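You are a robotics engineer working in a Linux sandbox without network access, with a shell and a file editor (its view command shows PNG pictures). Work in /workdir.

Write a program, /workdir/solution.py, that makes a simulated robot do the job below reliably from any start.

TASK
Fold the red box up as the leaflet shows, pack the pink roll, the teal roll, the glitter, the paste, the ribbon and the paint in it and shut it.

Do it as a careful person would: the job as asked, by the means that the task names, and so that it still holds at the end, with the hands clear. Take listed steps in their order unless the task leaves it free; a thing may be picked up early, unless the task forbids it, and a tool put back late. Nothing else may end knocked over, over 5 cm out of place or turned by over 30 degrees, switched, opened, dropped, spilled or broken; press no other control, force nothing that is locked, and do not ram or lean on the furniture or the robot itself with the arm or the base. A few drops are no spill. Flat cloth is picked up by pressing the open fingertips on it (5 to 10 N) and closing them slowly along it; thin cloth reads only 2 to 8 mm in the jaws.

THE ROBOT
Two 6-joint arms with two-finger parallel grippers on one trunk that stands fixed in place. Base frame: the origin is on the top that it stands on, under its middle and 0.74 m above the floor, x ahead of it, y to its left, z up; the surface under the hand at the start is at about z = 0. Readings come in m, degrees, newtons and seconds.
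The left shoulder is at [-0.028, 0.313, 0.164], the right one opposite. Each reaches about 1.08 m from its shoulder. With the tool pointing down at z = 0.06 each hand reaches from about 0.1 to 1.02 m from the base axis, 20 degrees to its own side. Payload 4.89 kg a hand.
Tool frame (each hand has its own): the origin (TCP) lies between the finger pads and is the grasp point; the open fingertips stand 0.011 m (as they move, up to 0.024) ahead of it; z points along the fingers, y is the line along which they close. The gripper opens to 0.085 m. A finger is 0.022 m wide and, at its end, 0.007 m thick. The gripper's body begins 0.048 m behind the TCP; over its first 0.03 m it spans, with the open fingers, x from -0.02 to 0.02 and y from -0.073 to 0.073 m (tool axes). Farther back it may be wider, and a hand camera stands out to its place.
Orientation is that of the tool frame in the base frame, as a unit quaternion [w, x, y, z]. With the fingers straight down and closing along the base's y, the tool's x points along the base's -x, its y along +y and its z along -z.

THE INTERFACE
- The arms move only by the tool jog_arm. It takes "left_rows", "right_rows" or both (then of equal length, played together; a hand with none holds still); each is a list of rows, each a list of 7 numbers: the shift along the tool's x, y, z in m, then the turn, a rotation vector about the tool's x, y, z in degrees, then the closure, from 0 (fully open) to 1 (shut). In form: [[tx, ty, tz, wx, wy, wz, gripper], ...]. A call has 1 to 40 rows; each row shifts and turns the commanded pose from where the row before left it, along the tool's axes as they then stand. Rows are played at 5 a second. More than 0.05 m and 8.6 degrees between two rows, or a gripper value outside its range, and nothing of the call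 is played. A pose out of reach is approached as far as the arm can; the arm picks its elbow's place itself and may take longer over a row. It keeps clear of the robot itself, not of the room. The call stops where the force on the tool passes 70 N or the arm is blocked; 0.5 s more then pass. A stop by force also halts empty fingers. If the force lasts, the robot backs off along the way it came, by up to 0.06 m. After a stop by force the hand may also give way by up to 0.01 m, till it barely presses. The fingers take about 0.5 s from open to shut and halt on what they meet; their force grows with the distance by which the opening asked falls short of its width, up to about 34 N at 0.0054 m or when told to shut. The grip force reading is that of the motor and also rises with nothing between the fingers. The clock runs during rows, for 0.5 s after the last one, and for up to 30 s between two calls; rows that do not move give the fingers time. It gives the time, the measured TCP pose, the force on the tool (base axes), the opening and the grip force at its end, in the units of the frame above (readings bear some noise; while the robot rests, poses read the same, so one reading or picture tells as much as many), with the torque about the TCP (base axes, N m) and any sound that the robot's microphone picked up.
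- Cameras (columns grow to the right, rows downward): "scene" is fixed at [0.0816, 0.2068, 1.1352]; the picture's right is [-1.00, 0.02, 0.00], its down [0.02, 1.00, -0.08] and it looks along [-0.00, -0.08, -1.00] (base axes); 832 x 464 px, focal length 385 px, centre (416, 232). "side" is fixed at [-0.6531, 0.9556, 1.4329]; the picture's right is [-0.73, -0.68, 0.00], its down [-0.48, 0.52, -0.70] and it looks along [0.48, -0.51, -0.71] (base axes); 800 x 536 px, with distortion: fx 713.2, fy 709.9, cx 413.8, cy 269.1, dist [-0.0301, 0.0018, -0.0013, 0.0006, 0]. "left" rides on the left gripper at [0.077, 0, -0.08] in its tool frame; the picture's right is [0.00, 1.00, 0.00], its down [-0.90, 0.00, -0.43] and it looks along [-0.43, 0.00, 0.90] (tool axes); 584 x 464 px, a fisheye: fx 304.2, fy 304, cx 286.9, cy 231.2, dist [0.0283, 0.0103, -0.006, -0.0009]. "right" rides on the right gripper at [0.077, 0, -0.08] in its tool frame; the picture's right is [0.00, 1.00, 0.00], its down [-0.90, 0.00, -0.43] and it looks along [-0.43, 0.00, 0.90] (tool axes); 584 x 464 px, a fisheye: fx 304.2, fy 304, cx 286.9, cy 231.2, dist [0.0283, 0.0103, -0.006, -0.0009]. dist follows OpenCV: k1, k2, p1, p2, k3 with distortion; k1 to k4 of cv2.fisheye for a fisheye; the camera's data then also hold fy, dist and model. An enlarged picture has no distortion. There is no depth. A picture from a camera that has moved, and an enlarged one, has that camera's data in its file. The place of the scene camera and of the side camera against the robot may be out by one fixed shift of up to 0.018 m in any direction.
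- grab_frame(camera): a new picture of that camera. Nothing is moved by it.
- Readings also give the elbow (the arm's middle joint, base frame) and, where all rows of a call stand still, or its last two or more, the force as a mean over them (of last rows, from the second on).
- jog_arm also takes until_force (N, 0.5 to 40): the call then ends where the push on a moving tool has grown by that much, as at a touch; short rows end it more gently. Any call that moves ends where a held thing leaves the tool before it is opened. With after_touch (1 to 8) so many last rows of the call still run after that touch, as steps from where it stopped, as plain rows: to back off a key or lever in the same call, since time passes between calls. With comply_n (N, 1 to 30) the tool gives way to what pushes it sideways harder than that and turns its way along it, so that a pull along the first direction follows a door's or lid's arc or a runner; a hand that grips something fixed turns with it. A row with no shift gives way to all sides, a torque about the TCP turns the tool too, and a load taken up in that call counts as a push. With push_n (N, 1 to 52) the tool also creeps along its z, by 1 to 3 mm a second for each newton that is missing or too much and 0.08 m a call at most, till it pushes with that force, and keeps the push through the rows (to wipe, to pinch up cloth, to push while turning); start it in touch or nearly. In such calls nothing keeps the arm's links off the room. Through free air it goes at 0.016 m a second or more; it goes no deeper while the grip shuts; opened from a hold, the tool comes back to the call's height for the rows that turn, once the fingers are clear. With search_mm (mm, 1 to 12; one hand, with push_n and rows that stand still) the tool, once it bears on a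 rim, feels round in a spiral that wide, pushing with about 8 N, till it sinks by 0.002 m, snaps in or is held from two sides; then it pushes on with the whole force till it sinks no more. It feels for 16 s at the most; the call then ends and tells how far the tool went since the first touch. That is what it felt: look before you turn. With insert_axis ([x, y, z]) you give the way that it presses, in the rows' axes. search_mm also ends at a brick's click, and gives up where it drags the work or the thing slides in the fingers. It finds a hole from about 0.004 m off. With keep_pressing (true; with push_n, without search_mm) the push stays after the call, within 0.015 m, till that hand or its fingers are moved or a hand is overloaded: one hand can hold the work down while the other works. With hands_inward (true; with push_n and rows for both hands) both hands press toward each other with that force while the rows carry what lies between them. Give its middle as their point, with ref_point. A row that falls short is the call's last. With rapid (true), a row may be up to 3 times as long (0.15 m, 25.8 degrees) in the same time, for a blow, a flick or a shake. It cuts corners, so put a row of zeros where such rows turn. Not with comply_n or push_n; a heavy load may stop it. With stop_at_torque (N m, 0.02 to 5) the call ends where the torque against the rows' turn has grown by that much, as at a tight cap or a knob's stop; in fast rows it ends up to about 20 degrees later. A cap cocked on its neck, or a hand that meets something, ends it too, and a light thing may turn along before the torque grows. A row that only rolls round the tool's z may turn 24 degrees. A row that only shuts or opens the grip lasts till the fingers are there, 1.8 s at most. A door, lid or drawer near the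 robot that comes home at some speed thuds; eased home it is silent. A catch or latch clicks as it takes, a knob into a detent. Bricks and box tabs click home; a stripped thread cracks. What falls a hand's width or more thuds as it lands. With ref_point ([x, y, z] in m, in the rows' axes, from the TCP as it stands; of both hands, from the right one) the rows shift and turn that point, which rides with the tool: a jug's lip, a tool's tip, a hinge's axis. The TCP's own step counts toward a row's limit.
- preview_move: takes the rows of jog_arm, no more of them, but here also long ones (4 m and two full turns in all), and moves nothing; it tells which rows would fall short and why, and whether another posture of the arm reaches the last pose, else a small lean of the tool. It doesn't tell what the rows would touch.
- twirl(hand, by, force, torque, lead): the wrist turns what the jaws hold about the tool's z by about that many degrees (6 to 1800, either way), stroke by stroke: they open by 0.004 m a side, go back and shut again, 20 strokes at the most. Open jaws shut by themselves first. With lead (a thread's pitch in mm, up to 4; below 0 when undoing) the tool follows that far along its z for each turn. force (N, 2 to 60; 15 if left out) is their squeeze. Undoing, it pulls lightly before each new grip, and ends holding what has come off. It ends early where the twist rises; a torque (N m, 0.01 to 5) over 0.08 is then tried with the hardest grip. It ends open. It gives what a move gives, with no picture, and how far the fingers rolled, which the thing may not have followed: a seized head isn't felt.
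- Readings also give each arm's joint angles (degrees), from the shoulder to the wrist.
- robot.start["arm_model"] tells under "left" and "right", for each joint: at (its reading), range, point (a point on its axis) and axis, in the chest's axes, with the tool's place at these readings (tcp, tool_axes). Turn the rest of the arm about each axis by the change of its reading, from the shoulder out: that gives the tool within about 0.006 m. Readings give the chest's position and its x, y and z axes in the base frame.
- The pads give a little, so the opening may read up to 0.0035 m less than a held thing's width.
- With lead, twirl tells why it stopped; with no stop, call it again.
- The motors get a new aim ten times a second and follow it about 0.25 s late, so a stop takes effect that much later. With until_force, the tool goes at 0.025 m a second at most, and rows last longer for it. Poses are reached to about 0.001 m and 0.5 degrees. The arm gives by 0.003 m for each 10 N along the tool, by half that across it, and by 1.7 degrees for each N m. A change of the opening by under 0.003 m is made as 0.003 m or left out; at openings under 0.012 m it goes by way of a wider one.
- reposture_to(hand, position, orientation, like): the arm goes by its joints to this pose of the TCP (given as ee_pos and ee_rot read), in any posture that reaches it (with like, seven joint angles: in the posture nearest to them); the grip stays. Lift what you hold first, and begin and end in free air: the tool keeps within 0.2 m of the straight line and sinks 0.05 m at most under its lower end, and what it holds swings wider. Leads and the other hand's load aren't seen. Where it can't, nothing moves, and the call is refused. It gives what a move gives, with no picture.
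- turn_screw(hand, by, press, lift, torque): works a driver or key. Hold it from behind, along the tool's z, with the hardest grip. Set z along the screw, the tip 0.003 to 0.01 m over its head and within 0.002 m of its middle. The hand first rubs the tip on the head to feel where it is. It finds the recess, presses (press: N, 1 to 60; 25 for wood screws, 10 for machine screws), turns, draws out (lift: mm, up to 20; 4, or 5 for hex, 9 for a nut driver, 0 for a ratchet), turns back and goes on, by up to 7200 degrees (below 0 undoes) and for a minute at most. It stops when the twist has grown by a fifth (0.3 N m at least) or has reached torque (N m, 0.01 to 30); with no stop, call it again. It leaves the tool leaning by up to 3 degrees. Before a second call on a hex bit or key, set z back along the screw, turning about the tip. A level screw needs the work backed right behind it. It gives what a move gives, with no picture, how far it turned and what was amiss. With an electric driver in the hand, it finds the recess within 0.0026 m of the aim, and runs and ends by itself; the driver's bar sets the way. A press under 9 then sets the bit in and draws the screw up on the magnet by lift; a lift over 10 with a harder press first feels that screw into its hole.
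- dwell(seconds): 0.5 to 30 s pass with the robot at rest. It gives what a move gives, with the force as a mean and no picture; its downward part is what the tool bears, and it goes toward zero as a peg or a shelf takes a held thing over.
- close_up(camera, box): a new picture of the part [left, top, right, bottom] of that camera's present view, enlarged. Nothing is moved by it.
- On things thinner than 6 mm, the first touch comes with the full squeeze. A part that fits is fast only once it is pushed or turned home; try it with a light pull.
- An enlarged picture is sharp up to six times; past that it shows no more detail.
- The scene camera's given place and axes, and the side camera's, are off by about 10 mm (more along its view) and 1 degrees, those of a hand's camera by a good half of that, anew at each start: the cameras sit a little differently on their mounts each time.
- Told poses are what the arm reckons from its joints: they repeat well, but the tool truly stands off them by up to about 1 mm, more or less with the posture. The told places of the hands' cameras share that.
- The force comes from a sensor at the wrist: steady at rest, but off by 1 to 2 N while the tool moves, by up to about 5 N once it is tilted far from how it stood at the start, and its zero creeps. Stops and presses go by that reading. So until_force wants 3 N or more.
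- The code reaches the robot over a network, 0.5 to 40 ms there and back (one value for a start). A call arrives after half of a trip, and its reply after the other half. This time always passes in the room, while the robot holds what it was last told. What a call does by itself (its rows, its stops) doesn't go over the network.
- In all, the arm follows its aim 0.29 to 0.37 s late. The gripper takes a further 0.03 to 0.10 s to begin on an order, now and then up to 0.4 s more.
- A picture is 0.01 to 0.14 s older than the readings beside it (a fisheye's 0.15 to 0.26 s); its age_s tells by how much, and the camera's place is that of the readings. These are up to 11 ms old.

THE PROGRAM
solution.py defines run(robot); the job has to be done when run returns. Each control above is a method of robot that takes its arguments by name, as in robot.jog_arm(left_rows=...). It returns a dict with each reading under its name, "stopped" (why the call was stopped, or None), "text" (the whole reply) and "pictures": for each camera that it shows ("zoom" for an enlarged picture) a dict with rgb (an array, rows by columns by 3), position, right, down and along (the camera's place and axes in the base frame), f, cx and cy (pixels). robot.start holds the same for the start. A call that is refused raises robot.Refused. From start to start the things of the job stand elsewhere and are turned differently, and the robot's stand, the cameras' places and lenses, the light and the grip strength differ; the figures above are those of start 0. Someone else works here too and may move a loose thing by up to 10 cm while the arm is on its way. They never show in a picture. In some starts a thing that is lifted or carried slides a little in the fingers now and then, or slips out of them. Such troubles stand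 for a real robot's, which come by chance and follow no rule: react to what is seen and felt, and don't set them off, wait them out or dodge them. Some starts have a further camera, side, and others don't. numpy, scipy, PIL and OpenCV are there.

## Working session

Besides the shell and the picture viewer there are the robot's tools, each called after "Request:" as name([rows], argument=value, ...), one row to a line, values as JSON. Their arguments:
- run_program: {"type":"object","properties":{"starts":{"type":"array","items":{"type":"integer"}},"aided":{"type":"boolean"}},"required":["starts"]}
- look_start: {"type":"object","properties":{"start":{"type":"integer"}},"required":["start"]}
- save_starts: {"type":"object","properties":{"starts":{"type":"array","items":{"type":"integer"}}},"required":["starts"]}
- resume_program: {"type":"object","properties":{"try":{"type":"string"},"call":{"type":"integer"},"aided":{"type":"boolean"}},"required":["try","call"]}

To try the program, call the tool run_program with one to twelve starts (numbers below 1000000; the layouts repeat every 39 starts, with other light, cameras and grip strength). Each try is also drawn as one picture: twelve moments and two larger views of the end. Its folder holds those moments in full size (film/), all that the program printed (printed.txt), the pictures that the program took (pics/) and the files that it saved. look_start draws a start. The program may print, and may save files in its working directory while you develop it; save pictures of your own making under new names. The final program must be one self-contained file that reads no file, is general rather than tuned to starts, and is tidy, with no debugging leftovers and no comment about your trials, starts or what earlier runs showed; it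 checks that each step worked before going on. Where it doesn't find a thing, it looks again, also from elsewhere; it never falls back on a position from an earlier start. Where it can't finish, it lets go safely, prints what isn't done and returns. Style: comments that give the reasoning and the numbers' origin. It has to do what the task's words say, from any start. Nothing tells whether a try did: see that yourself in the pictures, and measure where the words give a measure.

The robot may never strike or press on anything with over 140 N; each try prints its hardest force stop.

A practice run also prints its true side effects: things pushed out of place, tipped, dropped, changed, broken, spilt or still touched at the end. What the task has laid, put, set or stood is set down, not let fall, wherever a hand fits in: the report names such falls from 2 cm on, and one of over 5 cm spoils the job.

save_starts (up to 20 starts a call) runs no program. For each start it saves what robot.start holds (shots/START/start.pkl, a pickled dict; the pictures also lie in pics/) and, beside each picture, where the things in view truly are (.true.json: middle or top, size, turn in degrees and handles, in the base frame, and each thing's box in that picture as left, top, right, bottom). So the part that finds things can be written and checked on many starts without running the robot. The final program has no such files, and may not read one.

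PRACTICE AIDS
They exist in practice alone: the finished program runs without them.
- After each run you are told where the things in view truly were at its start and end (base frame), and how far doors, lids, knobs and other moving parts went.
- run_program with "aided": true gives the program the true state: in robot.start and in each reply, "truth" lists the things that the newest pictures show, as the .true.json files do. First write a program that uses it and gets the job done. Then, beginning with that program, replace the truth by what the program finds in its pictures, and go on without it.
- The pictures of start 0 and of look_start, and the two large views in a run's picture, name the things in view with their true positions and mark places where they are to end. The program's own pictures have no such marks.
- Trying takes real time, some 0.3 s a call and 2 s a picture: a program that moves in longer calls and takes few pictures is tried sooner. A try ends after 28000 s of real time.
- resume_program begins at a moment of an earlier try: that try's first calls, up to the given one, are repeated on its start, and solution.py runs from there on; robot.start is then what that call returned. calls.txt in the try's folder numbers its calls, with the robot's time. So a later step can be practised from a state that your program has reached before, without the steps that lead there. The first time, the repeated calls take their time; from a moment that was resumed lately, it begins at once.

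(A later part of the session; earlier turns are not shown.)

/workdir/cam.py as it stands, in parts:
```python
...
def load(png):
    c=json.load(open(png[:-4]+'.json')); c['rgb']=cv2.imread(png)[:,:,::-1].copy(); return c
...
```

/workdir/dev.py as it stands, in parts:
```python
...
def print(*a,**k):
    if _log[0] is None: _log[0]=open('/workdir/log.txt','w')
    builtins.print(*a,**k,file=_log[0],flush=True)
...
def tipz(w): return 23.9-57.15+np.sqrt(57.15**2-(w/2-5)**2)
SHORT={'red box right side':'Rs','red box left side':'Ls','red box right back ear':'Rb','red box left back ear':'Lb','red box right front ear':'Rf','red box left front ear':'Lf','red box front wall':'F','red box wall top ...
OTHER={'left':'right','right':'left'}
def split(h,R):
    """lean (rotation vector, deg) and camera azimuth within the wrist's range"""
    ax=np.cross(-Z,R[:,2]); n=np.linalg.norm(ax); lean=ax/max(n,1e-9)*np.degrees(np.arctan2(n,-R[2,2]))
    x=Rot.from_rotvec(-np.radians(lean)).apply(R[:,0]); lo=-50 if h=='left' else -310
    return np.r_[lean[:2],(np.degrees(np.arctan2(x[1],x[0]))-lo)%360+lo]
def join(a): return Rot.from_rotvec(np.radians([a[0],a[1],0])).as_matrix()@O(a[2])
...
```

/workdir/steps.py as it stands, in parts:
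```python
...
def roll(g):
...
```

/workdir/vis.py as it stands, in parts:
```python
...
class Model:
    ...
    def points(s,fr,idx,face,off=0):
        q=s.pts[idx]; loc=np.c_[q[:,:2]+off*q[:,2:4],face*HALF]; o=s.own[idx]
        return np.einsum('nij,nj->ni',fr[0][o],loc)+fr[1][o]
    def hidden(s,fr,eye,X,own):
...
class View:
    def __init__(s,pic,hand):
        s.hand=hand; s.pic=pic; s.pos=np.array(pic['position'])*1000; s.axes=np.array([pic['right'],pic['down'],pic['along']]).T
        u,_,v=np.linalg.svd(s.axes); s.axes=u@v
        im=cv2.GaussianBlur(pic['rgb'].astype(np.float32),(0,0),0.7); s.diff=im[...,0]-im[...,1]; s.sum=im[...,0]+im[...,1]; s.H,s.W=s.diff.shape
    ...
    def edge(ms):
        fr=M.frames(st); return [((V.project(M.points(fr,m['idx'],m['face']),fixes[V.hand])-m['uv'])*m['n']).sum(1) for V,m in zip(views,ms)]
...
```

View /tmp/m.png

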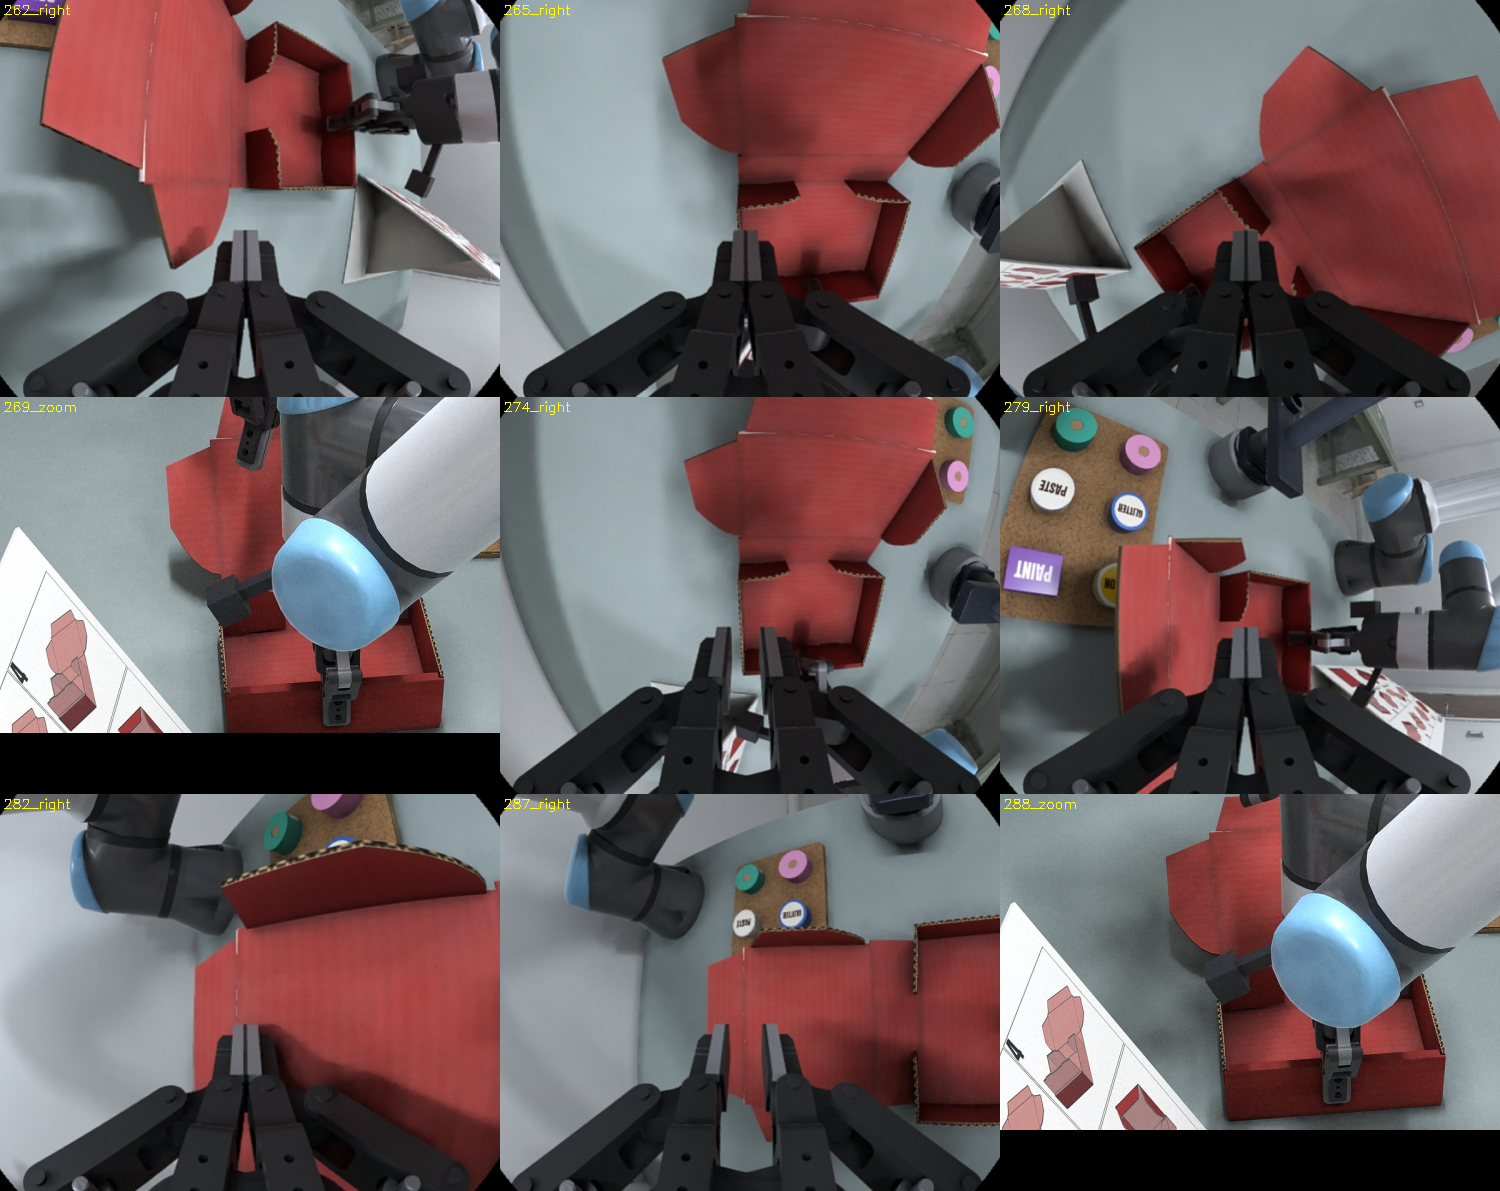

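```bash
cd /workdir
cat > p1_base.py <<'E'
import cv2
import numpy as np
from scipy.ndimage import map_coordinates
from scipy.optimize import least_squares
from scipy.spatial.transform import Rotation

X, Y, Z = np.eye(3)
HANDS = ('left', 'right')


class Trouble(Exception):
    """A step did not work and could not be put right."""


def vec(*a):
    return np.array(a, float)


def sin(deg):
    return np.sin(np.radians(deg))


def cos(deg):
    return np.cos(np.radians(deg))


def unit(a):
    return a / (np.linalg.norm(a, axis=-1, keepdims=True) + 1e-12)


def turn(axis, deg):
    x, y, z = axis
    k = np.array([[0, -z, y], [z, 0, -x], [-y, x, 0]])
    return np.eye(3) + sin(deg) * k + (1 - cos(deg)) * k @ k


def azimuth(d):
    return np.degrees(np.arctan2(d[1], d[0]))


# ---------------------------------------------------------------- the card
# Flat blank in mm, measured in rectified pictures: u runs from the middle of
# the floor toward the lid, v to the left. The card is 3 thick and bends about
# its mid plane.
HALF = 1.5
FLOOR_U, FLOOR_V = 71.5, 86.4      # creases round the floor
WALL = 51.0                        # height of a wall above its crease
EAR_U = 68.3                       # creases of the ears
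FRONT_REACH = 106.5                # front crease to the inner wall's cut edge


def mirrored(half):
    return half + [(u, -v) for u, v in half[::-1]]


def panels():
    """name: (parent, point of the crease, direction away from it, outline, its cut edges)"""
    out = {'floor': (None, None, None, mirrored([(-FLOOR_U, FLOOR_V), (FLOOR_U, FLOOR_V)]), ())}
    rim = FLOOR_V + WALL
    ear = [(EAR_U, 90), (127.7, 90), (127.7, 125.5), (107.7, 135.5), (EAR_U, 135.5)]
    wing = [(130, 82), (131.5, 90), (137, 99.5), (152, 112), (177, 125), (234, 125), (250.6, 82)]
    for s, hand in zip((1, -1), HANDS):
        side = [(-EAR_U, FLOOR_V * s), (-EAR_U, rim * s), (EAR_U, rim * s), (EAR_U, FLOOR_V * s)]
        out[hand + ' side'] = ('floor', side[0], (0, s), side, (1,))
        for a, end in ((-1, ' front ear'), (1, ' back ear')):
            out[hand + end] = (hand + ' side', (EAR_U * a, 0), (a, 0),
                               [(u * a, v * s) for u, v in ear], (0, 1, 2, 3))
    for name, parent, near, far, cut in (
            ('front wall', 'floor', (-71.5, 86.5), (-122.5, 86.5), (0, 2)),
            ('wall top', 'front wall', (-122.5, 83.4), (-128.8, 83.4), ()),
            ('inner wall', 'wall top', (-128.8, 83.4), (-178.0, 80.8), (0, 1, 2)),
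            ('back wall', 'floor', (71.5, 86.0), (122.5, 86.0), (0, 2)),
            ('lid', 'back wall', (122.5, 82.0), (255.4, 82.0), ()),
            ('flap', 'lid', (255.4, 77.0), (299.7, 66.0), (0, 1, 2))):
        out[name] = (parent, near, (np.sign(near[0]), 0), mirrored([near, far]), cut)
    for s, hand in zip((1, -1), HANDS):
        out[hand + ' wing'] = ('lid', (0, 82 * s), (0, s), [(u, v * s) for u, v in wing], range(6))
    return out


PANELS = panels()
NAMES = list(PANELS)
OUTLINES = [np.array(PANELS[name][3], float) for name in NAMES]


def edge_samples():
    """Points every 5 mm along all outlines: place, outward normal, panel, whether the edge is cut."""
    rows = []
    for i, outline in enumerate(OUTLINES):
        for e, (a, b) in enumerate(zip(outline, np.roll(outline, -1, 0))):
            length = np.linalg.norm(b - a)
            normal = vec(b[1] - a[1], a[0] - b[0]) / length
            normal *= np.sign(normal @ (a - outline.mean(0)))
            count = max(1, int((length - 4) / 5))
            for t in (2 + (np.arange(count) + 0.5) * (length - 4) / count) / length:
                p = a + (b - a) * t
                if p[0] > -177.9 or not 27 < abs(p[1]) < 67:      # the two tabs stand out there
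                    rows.append([*p, 0, *normal, 0, i, e in PANELS[NAMES[i]][4]])
    rows = np.array(rows)
    return rows[:, :3], rows[:, 3:6], rows[:, 6].astype(int), rows[:, 7] > 0


EDGE_AT, EDGE_OUT, EDGE_OF, EDGE_CUT = edge_samples()


def frames(shape):
    """Rotation and shift of each panel, from flat (u, v, 0) to the base frame.

    A shape holds x, y, yaw and each crease's angle; z and pitch (about the
    front wall's foot) are for when the box is held up."""
    yaw = turn(Z, shape['yaw'])
    rot = yaw @ turn(Y, -shape.get('pitch', 0))
    middle = vec(shape['x'], shape['y'], shape.get('z', 0) + HALF)
    out = {'floor': (rot, middle + (yaw - rot) @ vec(-FLOOR_U - HALF, 0, -HALF))}
    for name, (parent, at, away, _, _) in PANELS.items():
        if parent:
            bend, at = turn((away[1], -away[0], 0), shape.get(name, 0)), vec(*at, 0)
            rot, shift = out[parent]
            out[name] = (rot @ bend, rot @ (at - bend @ at) + shift)
    return np.array([out[n][0] for n in NAMES]), np.array([out[n][1] for n in NAMES])


def place(frame, owner, points):
    return np.einsum('nij,nj->ni', frame[0][owner], points) + frame[1][owner]


def first_hit(frame, eye, points, skip, margin):
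    """Share of the way from the eye to each point at which card is first met (inf for never)."""
    first = np.full(len(points), np.inf)
    for i, (rot, shift, outline) in enumerate(zip(*frame, OUTLINES)):
        e, p = (eye - shift) @ rot, (points - shift) @ rot
        t = (e[2] - np.sign(e[2]) * HALF) / (e[2] - p[:, 2] + 1e-9)
        q = (e[:2] + t[:, None] * (p[:, :2] - e[:2]))[:, None] - outline
        d = unit(np.roll(outline, -1, 0) - outline)
        side = d[:, 0] * q[..., 1] - d[:, 1] * q[..., 0]
        hit = ((side > -margin).all(1) | (side < margin).all(1)) & (t > 0) & (skip != i)
        first[hit] = np.minimum(first, t)[hit]
    return first


# ---------------------------------------------------------------- seeing
class Camera:
    """What stays the same for a hand's camera: its colour cast and how it sits off its told place."""

    def __init__(self, picture):
        # The start picture shows mostly table and walls, which are near grey.
        rgb = picture['rgb'][::4, ::4].reshape(-1, 3).astype(np.float32)
        level = rgb.sum(1)
        self.gain = 150 / np.median(rgb[level > np.percentile(level, 55)], 0)
        self.mount = np.zeros(6)      # shift in mm and turn in degrees, in its own axes


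class View:
    def __init__(self, picture, camera):
        self.lens, self.camera = picture, camera
        self.told = np.array(picture['position']) * 1000
        u, _, v = np.linalg.svd(np.array([picture[k] for k in ('right', 'down', 'along')]).T)
        self.axes = u @ v
        self.rgb = cv2.GaussianBlur(picture['rgb'].astype(np.float32), (0, 0), 0.7) * camera.gain
        self.red = self.rgb[..., 0] - self.rgb[..., 1]
        self.light = self.rgb[..., 0] + self.rgb[..., 1] + 10

    def eye(self):
        return self.told + self.axes @ self.camera.mount[:3]

    def project(self, points):
        axes = self.axes @ Rotation.from_rotvec(self.camera.mount[3:], degrees=True).as_matrix()
        d, c = (points - self.eye()) @ axes, self.lens
        r = np.hypot(d[..., 0], d[..., 1]) + 1e-9
        t = np.minimum(np.arctan2(r, d[..., 2]), 1.4)
        scale = t * np.polyval([*c['dist'][::-1], 1], t * t) / r
        return np.stack([c['cx'] + c['f'] * d[..., 0] * scale, c['cy'] + c['fy'] * d[..., 1] * scale], -1)

    def inside(self, uv):
        return ((uv > 6) & (uv < vec(*self.red.shape[::-1]) - 7)).all(-1)

    @staticmethod
    def sample(image, uv):
        return map_coordinates(image, [uv[..., 1], uv[..., 0]], order=1, mode='nearest')

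    def outline(self, shape):
        """Points where red should end in this view: panel, place in it, place in the room, way out."""
        frame, eye = frames(shape), self.eye()
        rot, middle = frame[0][EDGE_OF], place(frame, EDGE_OF, EDGE_AT)
        ray = unit(eye - middle)
        facing = (ray * rot[:, :, 2]).sum(1)
        outward = np.einsum('nij,nj->ni', rot, EDGE_OUT)
        across = unit(np.cross(np.cross(outward, rot[:, :, 2]), ray))
        across *= np.sign((across * outward).sum(1))[:, None]
        # A cut edge is not red, so red ends at the face turned to us. A bent
        # crease is round and red, and shows only against the background.
        offset = np.where(EDGE_CUT[:, None], np.sign(facing)[:, None] * rot[:, :, 2], across) * HALF
        points = middle + offset
        keep = (abs(facing) > 0.2) & self.inside(self.project(points))
        keep &= np.where(EDGE_CUT, first_hit(frame, eye, points, EDGE_OF, 2) > 0.98,
                         np.isinf(first_hit(frame, eye, points + 3 * across, -1, 0.5)))
        local = EDGE_AT + np.einsum('nji,nj->ni', rot, offset)
        return EDGE_OF[keep], local[keep], points[keep], across[keep]

    def match(self, shape, reach):
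        """Look across the expected outline, up to reach mm, for the nearest step from red to not red."""
        owner, local, points, across = self.outline(shape)
        uv = self.project(points)
        normal = self.project(points + across) - uv
        span = np.clip(reach * np.linalg.norm(normal, axis=1), 2.5, 30)
        normal = unit(normal)
        steps = np.arange(-span.max(initial=1) - 4, span.max(initial=1) + 4, 0.5)
        line = uv[:, None] + steps[None, :, None] * normal[:, None]
        red, light = self.sample(self.red, line), self.sample(self.light, line)
        inner, outer = np.s_[:, :-11], np.s_[:, 11:]      # 2.5 px to either side
        half = (red[inner] + red[outer]) / 2
        before, after = red[:, 5:-6] - half, red[:, 6:-5] - half
        at = steps[5:-6] + 0.5 * before / np.maximum(before - after, 1e-6)
        # Card reads 0.45 or more in red / light, all else under 0.3; the black fingers are no edge.
        good = ((before > 0) & (after <= 0) & (red[inner] > 0.35 * light[inner])
                & (red[outer] < 0.27 * light[outer]) & (red[inner] - red[outer] > 20)
                & (light[outer] > 90) & (abs(at) < span[:, None]))
        best = np.argmin(np.where(good, abs(at), 1e9), 1)
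        row = np.arange(len(best))
        hit = good[row, best]
        return owner[hit], local[hit], normal[hit], (uv + at[row, best][:, None] * normal)[hit]

    def misses(self, frame, matched):
        owner, local, normal, uv = matched
        return ((self.project(place(frame, owner, local)) - uv) * normal).sum(1)


def fit(views, shape, spread, calibrate=(), reaches=(8, 4, 2.5, 2)):
    """Adjust the entries of shape named in spread (their uncertainty), and the given cameras' mounts.

    Returns the new shape and, for each panel, how many outline points agree with it."""
    shape, names = dict(shape), list(spread)
    prior = np.r_[[shape.get(n, 0) for n in names], np.zeros(6 * len(calibrate))]
    # A hand's camera is told to about 5 mm and 0.6 degrees, an edge is found to half a pixel.
    sigma = np.r_[list(spread.values()), [5, 5, 5, 0.6, 0.6, 0.6] * len(calibrate)]
    x = np.concatenate([prior[:len(names)]] + [c.mount for c in calibrate])

    def apply(x):
        shape.update(zip(names, x))
        for camera, mount in zip(calibrate, x[len(names):].reshape(-1, 6)):
            camera.mount = mount.copy()
        return frames(shape)

    def residuals(x):
        frame = apply(x)
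        return np.concatenate([v.misses(frame, m) for v, m in zip(views, matches)] + [0.5 * (x - prior) / sigma])

    for reach in reaches:
        apply(x)
        matches = [v.match(shape, reach) for v in views]
        x = least_squares(residuals, x, loss='cauchy', f_scale=max(0.5, reach / 4), x_scale=sigma, max_nfev=8).x
    frame = apply(x)
    agree = np.concatenate([m[0][abs(v.misses(frame, m)) < 1.5] for v, m in zip(views, matches)])
    return shape, dict(zip(NAMES, np.bincount(agree, minlength=len(NAMES))))


def scan(views, shape, name, values):
    """The value of one crease at which most of the outline is found in the pictures."""
    found = [sum(len(v.match({**shape, name: a}, 4)[0]) for v in views) for a in values]
    return {**shape, name: values[int(np.argmax(found))]}
E
cat > tv.py <<'E'
import glob,cam,time,pickle,sys
from p1_base import *
np.set_printoptions(precision=2,suppress=True)
S=pickle.load(open('shots/1/start.pkl','rb'))['pictures']
C={h:Camera(S[h]) for h in HANDS}
def V(f): return View(cam.load(f),C['left' if 'left' in f else 'right'])
def draw(v,shape):
    im=v.lens['rgb'][:,:,::-1].copy()
    for p in v.project(v.outline(shape)[2]): cv2.circle(im,tuple(np.int32(p*8)),8,(0,255,255),-1,cv2.LINE_AA,3)
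    for p in v.match(shape,2)[3]: cv2.circle(im,tuple(np.int32(p*8)),8,(0,255,0),-1,cv2.LINE_AA,3)
    return im
def brief(s): return ' '.join('%s=%.1f'%(''.join(w[0] for w in k.split()) if ' ' in k else k,x) for k,x in s.items())
TR={'left side':89,'right side':89,'left front ear':90,'right front ear':90,'left back ear':83,'right back ear':83,'front wall':90,'wall top':84,'inner wall':96}
if __name__=='__main__':
    views=[V(f) for f in sorted(glob.glob('runs/023_start1/pics/*.png'))[1:]]
    t=time.time(); s,n=fit(views,dict(x=290,y=55,yaw=-14),dict(x=50,y=50,yaw=20),list(C.values()),(12,8,4,2.5,2)); print(brief(s),[c.mount for c in C.values()],[c.gain for c in C.values()],time.time()-t)
    pickle.dump({h:C[h].mount for h in C},open('mount1.pkl','wb')); ims=[]
    for k in(262,265,268,274,279,287):
        v=V(f'runs/030_start1/pics/{k}_right.png'); s={**TR,'x':251,'y':69,'yaw':-85,'right wing':85,'flap':-11}; t=time.time()
        s=scan([v],s,'back wall',range(0,92,3)); s,n=fit([v],s,{'x':3,'y':3,'yaw':2,'back wall':10,'lid':3,'flap':10,'left wing':5,'right wing':10})
        print(k,brief({k:x for k,x in s.items() if k not in TR}),sum(n.values()),'%.1fs'%(time.time()-t)); ims.append(draw(v,s))
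    cv2.imwrite('/tmp/m.png',np.vstack([np.hstack(ims[:3]),np.hstack(ims[3:])]))
E
python tv.py
```

```text
x=288.0 y=58.3 yaw=-14.9 [array([-2.49, -1.27, -7.81,  0.06,  0.39, -0.26]), array([ 0.19,  1.28, -0.51,  0.15,  0.15, -0.17])] [array([1.13, 1.03, 1.03], dtype=float32), array([1.07, 0.99, 0.96], dtype=float32)] 1.2564747333526611
262 x=252.1 y=69.6 yaw=-84.8 rw=85.2 flap=-7.3 bw=39.3 lid=1.0 lw=-1.7 180 0.5s
265 x=251.2 y=71.6 yaw=-84.4 rw=83.7 flap=-9.1 bw=35.9 lid=4.4 lw=-0.3 145 0.4s
268 x=251.8 y=71.6 yaw=-84.8 rw=82.8 flap=-7.2 bw=36.2 lid=3.8 lw=1.4 113 0.3s
274 x=251.5 y=71.5 yaw=-84.5 rw=84.8 flap=-13.0 bw=36.3 lid=4.2 lw=0.8 183 0.3s
279 x=251.4 y=71.2 yaw=-84.7 rw=84.8 flap=-9.3 bw=36.7 lid=3.4 lw=0.0 120 0.3s
287 x=251.0 y=73.1 yaw=-84.6 rw=85.1 flap=-11.2 bw=25.1 lid=2.9 lw=-1.3 102 0.5s
```

View /tmp/m.png

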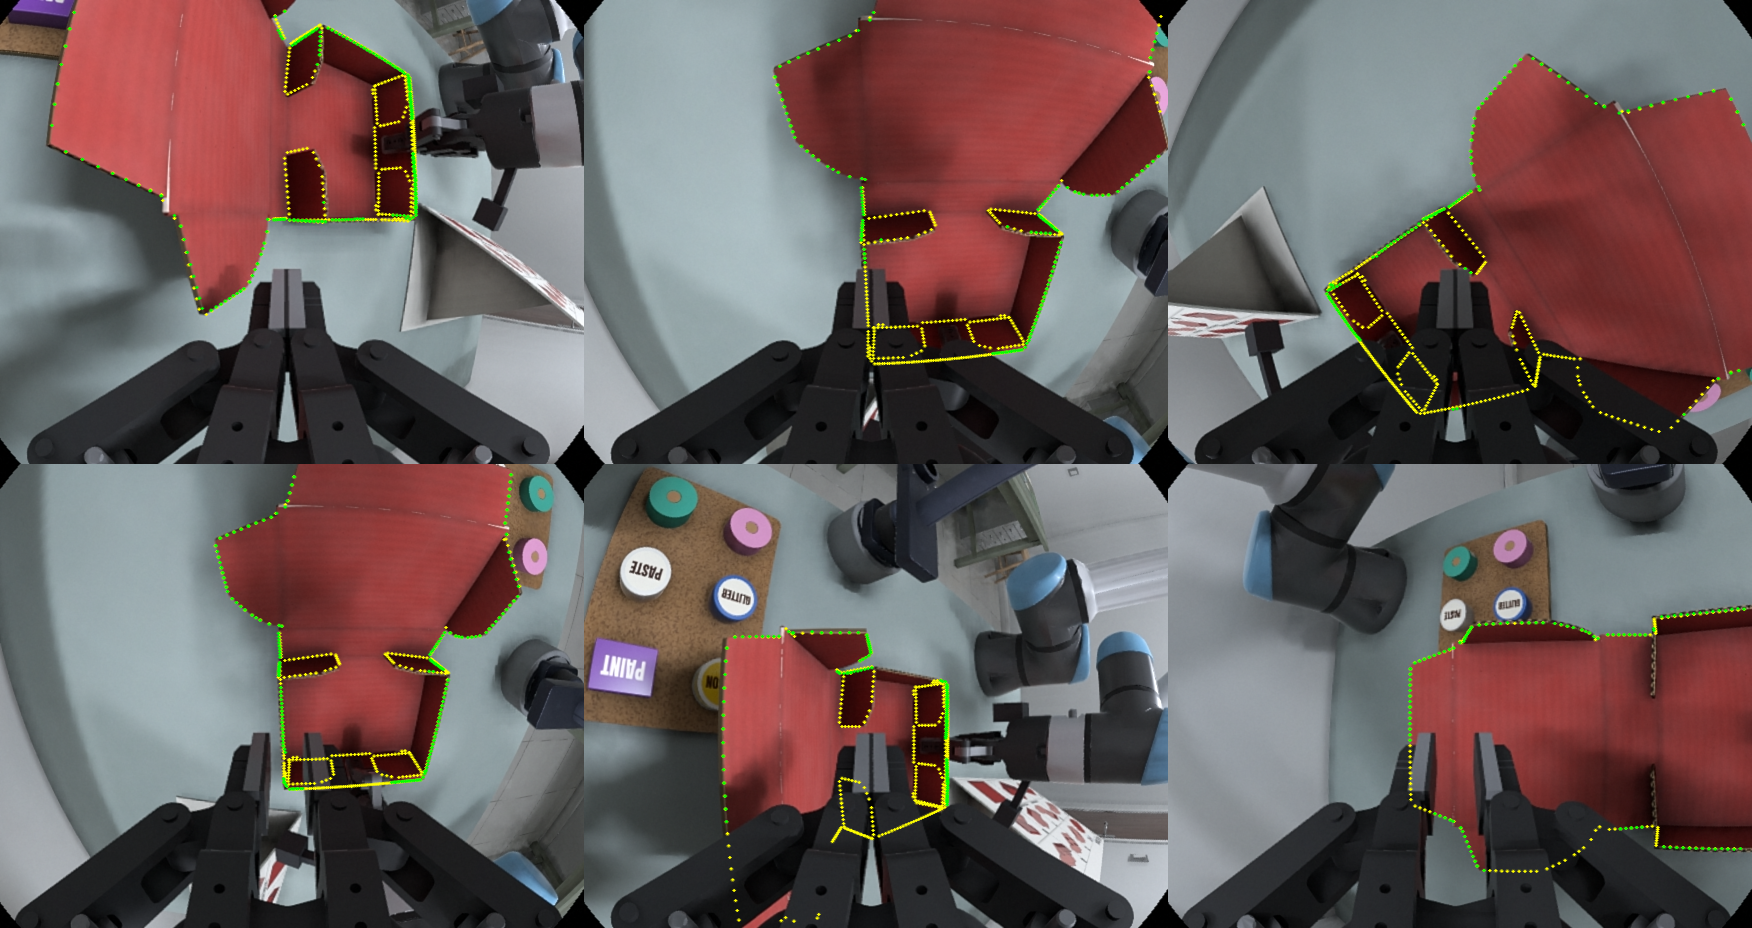

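```bash
cd /workdir; ls; nproc; free -g
```

```text
__pycache__
at.sh
cam.py
chk.py
dev.py
dry.py
geo.py
half2.py
kin.py
lg.sh
lib.py
log.txt
map.py
mont.py
mount1.pkl
obst.py
p1_base.py
pics
runs
s1.py
s2.py
s3.py
shots
solution.py
start0
steps.py
summ.py
t_geo.py
t_vis.py
tv.py
vis.py
wp.py
2
               total        used        free      shared  buff/cache   available
Mem:               3           0           3           0           0           3
Swap:              0           0           0
```

```bash
cd /workdir; cat p1_base.py
```

```text
import cv2
import numpy as np
from scipy.ndimage import map_coordinates
from scipy.optimize import least_squares
from scipy.spatial.transform import Rotation

X, Y, Z = np.eye(3)
HANDS = ('left', 'right')


class Trouble(Exception):
    """A step did not work and could not be put right."""


def vec(*a):
    return np.array(a, float)


def sin(deg):
    return np.sin(np.radians(deg))


def cos(deg):
    return np.cos(np.radians(deg))


def unit(a):
    return a / (np.linalg.norm(a, axis=-1, keepdims=True) + 1e-12)


def turn(axis, deg):
    x, y, z = axis
    k = np.array([[0, -z, y], [z, 0, -x], [-y, x, 0]])
    return np.eye(3) + sin(deg) * k + (1 - cos(deg)) * k @ k


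def azimuth(d):
    return np.degrees(np.arctan2(d[1], d[0]))


# ---------------------------------------------------------------- the card
# Flat blank in mm, measured in rectified pictures: u runs from the middle of
# the floor toward the lid, v to the left. The card is 3 thick and bends about
# its mid plane.
HALF = 1.5
FLOOR_U, FLOOR_V = 71.5, 86.4      # creases round the floor
WALL = 51.0                        # height of a wall above its crease
EAR_U = 68.3                       # creases of the ears
FRONT_REACH = 106.5                # front crease to the inner wall's cut edge


def mirrored(half):
    return half + [(u, -v) for u, v in half[::-1]]


def panels():
    """name: (parent, point of the crease, direction away from it, outline, its cut edges)"""
    out = {'floor': (None, None, None, mirrored([(-FLOOR_U, FLOOR_V), (FLOOR_U, FLOOR_V)]), ())}
    rim = FLOOR_V + WALL
    ear = [(EAR_U, 90), (127.7, 90), (127.7, 125.5), (107.7, 135.5), (EAR_U, 135.5)]
    wing = [(130, 82), (131.5, 90), (137, 99.5), (152, 112), (177, 125), (234, 125), (250.6, 82)]
    for s, hand in zip((1, -1), HANDS):
        side = [(-EAR_U, FLOOR_V * s), (-EAR_U, rim * s), (EAR_U, rim * s), (EAR_U, FLOOR_V * s)]
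        out[hand + ' side'] = ('floor', side[0], (0, s), side, (1,))
        for a, end in ((-1, ' front ear'), (1, ' back ear')):
            out[hand + end] = (hand + ' side', (EAR_U * a, 0), (a, 0),
                               [(u * a, v * s) for u, v in ear], (0, 1, 2, 3))
    for name, parent, near, far, cut in (
            ('front wall', 'floor', (-71.5, 86.5), (-122.5, 86.5), (0, 2)),
            ('wall top', 'front wall', (-122.5, 83.4), (-128.8, 83.4), ()),
            ('inner wall', 'wall top', (-128.8, 83.4), (-178.0, 80.8), (0, 1, 2)),
            ('back wall', 'floor', (71.5, 86.0), (122.5, 86.0), (0, 2)),
            ('lid', 'back wall', (122.5, 82.0), (255.4, 82.0), ()),
            ('flap', 'lid', (255.4, 77.0), (299.7, 66.0), (0, 1, 2))):
        out[name] = (parent, near, (np.sign(near[0]), 0), mirrored([near, far]), cut)
    for s, hand in zip((1, -1), HANDS):
        out[hand + ' wing'] = ('lid', (0, 82 * s), (0, s), [(u, v * s) for u, v in wing], range(6))
    return out


PANELS = panels()
NAMES = list(PANELS)
OUTLINES = [np.array(PANELS[name][3], float) for name in NAMES]


def edge_samples():
    """Points every 5 mm along all outlines: place, outward normal, panel, whether the edge is cut."""
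    rows = []
    for i, outline in enumerate(OUTLINES):
        for e, (a, b) in enumerate(zip(outline, np.roll(outline, -1, 0))):
            length = np.linalg.norm(b - a)
            normal = vec(b[1] - a[1], a[0] - b[0]) / length
            normal *= np.sign(normal @ (a - outline.mean(0)))
            count = max(1, int((length - 4) / 5))
            for t in (2 + (np.arange(count) + 0.5) * (length - 4) / count) / length:
                p = a + (b - a) * t
                if p[0] > -177.9 or not 27 < abs(p[1]) < 67:      # the two tabs stand out there
                    rows.append([*p, 0, *normal, 0, i, e in PANELS[NAMES[i]][4]])
    rows = np.array(rows)
    return rows[:, :3], rows[:, 3:6], rows[:, 6].astype(int), rows[:, 7] > 0


EDGE_AT, EDGE_OUT, EDGE_OF, EDGE_CUT = edge_samples()


def frames(shape):
    """Rotation and shift of each panel, from flat (u, v, 0) to the base frame.

    A shape holds x, y, yaw and each crease's angle; z and pitch (about the
    front wall's foot) are for when the box is held up."""
    yaw = turn(Z, shape['yaw'])
    rot = yaw @ turn(Y, -shape.get('pitch', 0))
    middle = vec(shape['x'], shape['y'], shape.get('z', 0) + HALF)
    out = {'floor': (rot, middle + (yaw - rot) @ vec(-FLOOR_U - HALF, 0, -HALF))}
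    for name, (parent, at, away, _, _) in PANELS.items():
        if parent:
            bend, at = turn((away[1], -away[0], 0), shape.get(name, 0)), vec(*at, 0)
            rot, shift = out[parent]
            out[name] = (rot @ bend, rot @ (at - bend @ at) + shift)
    return np.array([out[n][0] for n in NAMES]), np.array([out[n][1] for n in NAMES])


def place(frame, owner, points):
    return np.einsum('nij,nj->ni', frame[0][owner], points) + frame[1][owner]


def first_hit(frame, eye, points, skip, margin):
    """Share of the way from the eye to each point at which card is first met (inf for never)."""
    first = np.full(len(points), np.inf)
    for i, (rot, shift, outline) in enumerate(zip(*frame, OUTLINES)):
        e, p = (eye - shift) @ rot, (points - shift) @ rot
        t = (e[2] - np.sign(e[2]) * HALF) / (e[2] - p[:, 2] + 1e-9)
        q = (e[:2] + t[:, None] * (p[:, :2] - e[:2]))[:, None] - outline
        d = unit(np.roll(outline, -1, 0) - outline)
        side = d[:, 0] * q[..., 1] - d[:, 1] * q[..., 0]
        hit = ((side > -margin).all(1) | (side < margin).all(1)) & (t > 0) & (skip != i)
        first[hit] = np.minimum(first, t)[hit]
    return first


# ---------------------------------------------------------------- seeing
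class Camera:
    """What stays the same for a hand's camera: its colour cast and how it sits off its told place."""

    def __init__(self, picture):
        # The start picture shows mostly table and walls, which are near grey.
        rgb = picture['rgb'][::4, ::4].reshape(-1, 3).astype(np.float32)
        level = rgb.sum(1)
        self.gain = 150 / np.median(rgb[level > np.percentile(level, 55)], 0)
        self.mount = np.zeros(6)      # shift in mm and turn in degrees, in its own axes


class View:
    def __init__(self, picture, camera):
        self.lens, self.camera = picture, camera
        self.told = np.array(picture['position']) * 1000
        u, _, v = np.linalg.svd(np.array([picture[k] for k in ('right', 'down', 'along')]).T)
        self.axes = u @ v
        self.rgb = cv2.GaussianBlur(picture['rgb'].astype(np.float32), (0, 0), 0.7) * camera.gain
        self.red = self.rgb[..., 0] - self.rgb[..., 1]
        self.light = self.rgb[..., 0] + self.rgb[..., 1] + 10

    def eye(self):
        return self.told + self.axes @ self.camera.mount[:3]

    def project(self, points):
        axes = self.axes @ Rotation.from_rotvec(self.camera.mount[3:], degrees=True).as_matrix()
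        d, c = (points - self.eye()) @ axes, self.lens
        r = np.hypot(d[..., 0], d[..., 1]) + 1e-9
        t = np.minimum(np.arctan2(r, d[..., 2]), 1.4)
        scale = t * np.polyval([*c['dist'][::-1], 1], t * t) / r
        return np.stack([c['cx'] + c['f'] * d[..., 0] * scale, c['cy'] + c['fy'] * d[..., 1] * scale], -1)

    def inside(self, uv):
        return ((uv > 6) & (uv < vec(*self.red.shape[::-1]) - 7)).all(-1)

    @staticmethod
    def sample(image, uv):
        return map_coordinates(image, [uv[..., 1], uv[..., 0]], order=1, mode='nearest')

    def outline(self, shape):
        """Points where red should end in this view: panel, place in it, place in the room, way out."""
        frame, eye = frames(shape), self.eye()
        rot, middle = frame[0][EDGE_OF], place(frame, EDGE_OF, EDGE_AT)
        ray = unit(eye - middle)
        facing = (ray * rot[:, :, 2]).sum(1)
        outward = np.einsum('nij,nj->ni', rot, EDGE_OUT)
        across = unit(np.cross(np.cross(outward, rot[:, :, 2]), ray))
        across *= np.sign((across * outward).sum(1))[:, None]
        # A cut edge is not red, so red ends at the face turned to us. A bent
        # crease is round and red, and shows only against the background.
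        offset = np.where(EDGE_CUT[:, None], np.sign(facing)[:, None] * rot[:, :, 2], across) * HALF
        points = middle + offset
        keep = (abs(facing) > 0.2) & self.inside(self.project(points))
        keep &= np.where(EDGE_CUT, first_hit(frame, eye, points, EDGE_OF, 2) > 0.98,
                         np.isinf(first_hit(frame, eye, points + 3 * across, -1, 0.5)))
        local = EDGE_AT + np.einsum('nji,nj->ni', rot, offset)
        return EDGE_OF[keep], local[keep], points[keep], across[keep]

    def match(self, shape, reach):
        """Look across the expected outline, up to reach mm, for the nearest step from red to not red."""
        owner, local, points, across = self.outline(shape)
        uv = self.project(points)
        normal = self.project(points + across) - uv
        span = np.clip(reach * np.linalg.norm(normal, axis=1), 2.5, 30)
        normal = unit(normal)
        steps = np.arange(-span.max(initial=1) - 4, span.max(initial=1) + 4, 0.5)
        line = uv[:, None] + steps[None, :, None] * normal[:, None]
        red, light = self.sample(self.red, line), self.sample(self.light, line)
        inner, outer = np.s_[:, :-11], np.s_[:, 11:]      # 2.5 px to either side
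        half = (red[inner] + red[outer]) / 2
        before, after = red[:, 5:-6] - half, red[:, 6:-5] - half
        at = steps[5:-6] + 0.5 * before / np.maximum(before - after, 1e-6)
        # Card reads 0.45 or more in red / light, all else under 0.3; the black fingers are no edge.
        good = ((before > 0) & (after <= 0) & (red[inner] > 0.35 * light[inner])
                & (red[outer] < 0.27 * light[outer]) & (red[inner] - red[outer] > 20)
                & (light[outer] > 90) & (abs(at) < span[:, None]))
        best = np.argmin(np.where(good, abs(at), 1e9), 1)
        row = np.arange(len(best))
        hit = good[row, best]
        return owner[hit], local[hit], normal[hit], (uv + at[row, best][:, None] * normal)[hit]

    def misses(self, frame, matched):
        owner, local, normal, uv = matched
        return ((self.project(place(frame, owner, local)) - uv) * normal).sum(1)


def fit(views, shape, spread, calibrate=(), reaches=(8, 4, 2.5, 2)):
    """Adjust the entries of shape named in spread (their uncertainty), and the given cameras' mounts.

    Returns the new shape and, for each panel, how many outline points agree with it."""
    shape, names = dict(shape), list(spread)
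    prior = np.r_[[shape.get(n, 0) for n in names], np.zeros(6 * len(calibrate))]
    # A hand's camera is told to about 5 mm and 0.6 degrees, an edge is found to half a pixel.
    sigma = np.r_[list(spread.values()), [5, 5, 5, 0.6, 0.6, 0.6] * len(calibrate)]
    x = np.concatenate([prior[:len(names)]] + [c.mount for c in calibrate])

    def apply(x):
        shape.update(zip(names, x))
        for camera, mount in zip(calibrate, x[len(names):].reshape(-1, 6)):
            camera.mount = mount.copy()
        return frames(shape)

    def residuals(x):
        frame = apply(x)
        return np.concatenate([v.misses(frame, m) for v, m in zip(views, matches)] + [0.5 * (x - prior) / sigma])

    for reach in reaches:
        apply(x)
        matches = [v.match(shape, reach) for v in views]
        x = least_squares(residuals, x, loss='cauchy', f_scale=max(0.5, reach / 4), x_scale=sigma, max_nfev=8).x
    frame = apply(x)
    agree = np.concatenate([m[0][abs(v.misses(frame, m)) < 1.5] for v, m in zip(views, matches)])
    return shape, dict(zip(NAMES, np.bincount(agree, minlength=len(NAMES))))


def scan(views, shape, name, values):
    """The value of one crease at which most of the outline is found in the pictures."""
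    found = [sum(len(v.match({**shape, name: a}, 4)[0]) for v in views) for a in values]
    return {**shape, name: values[int(np.argmax(found))]}
```

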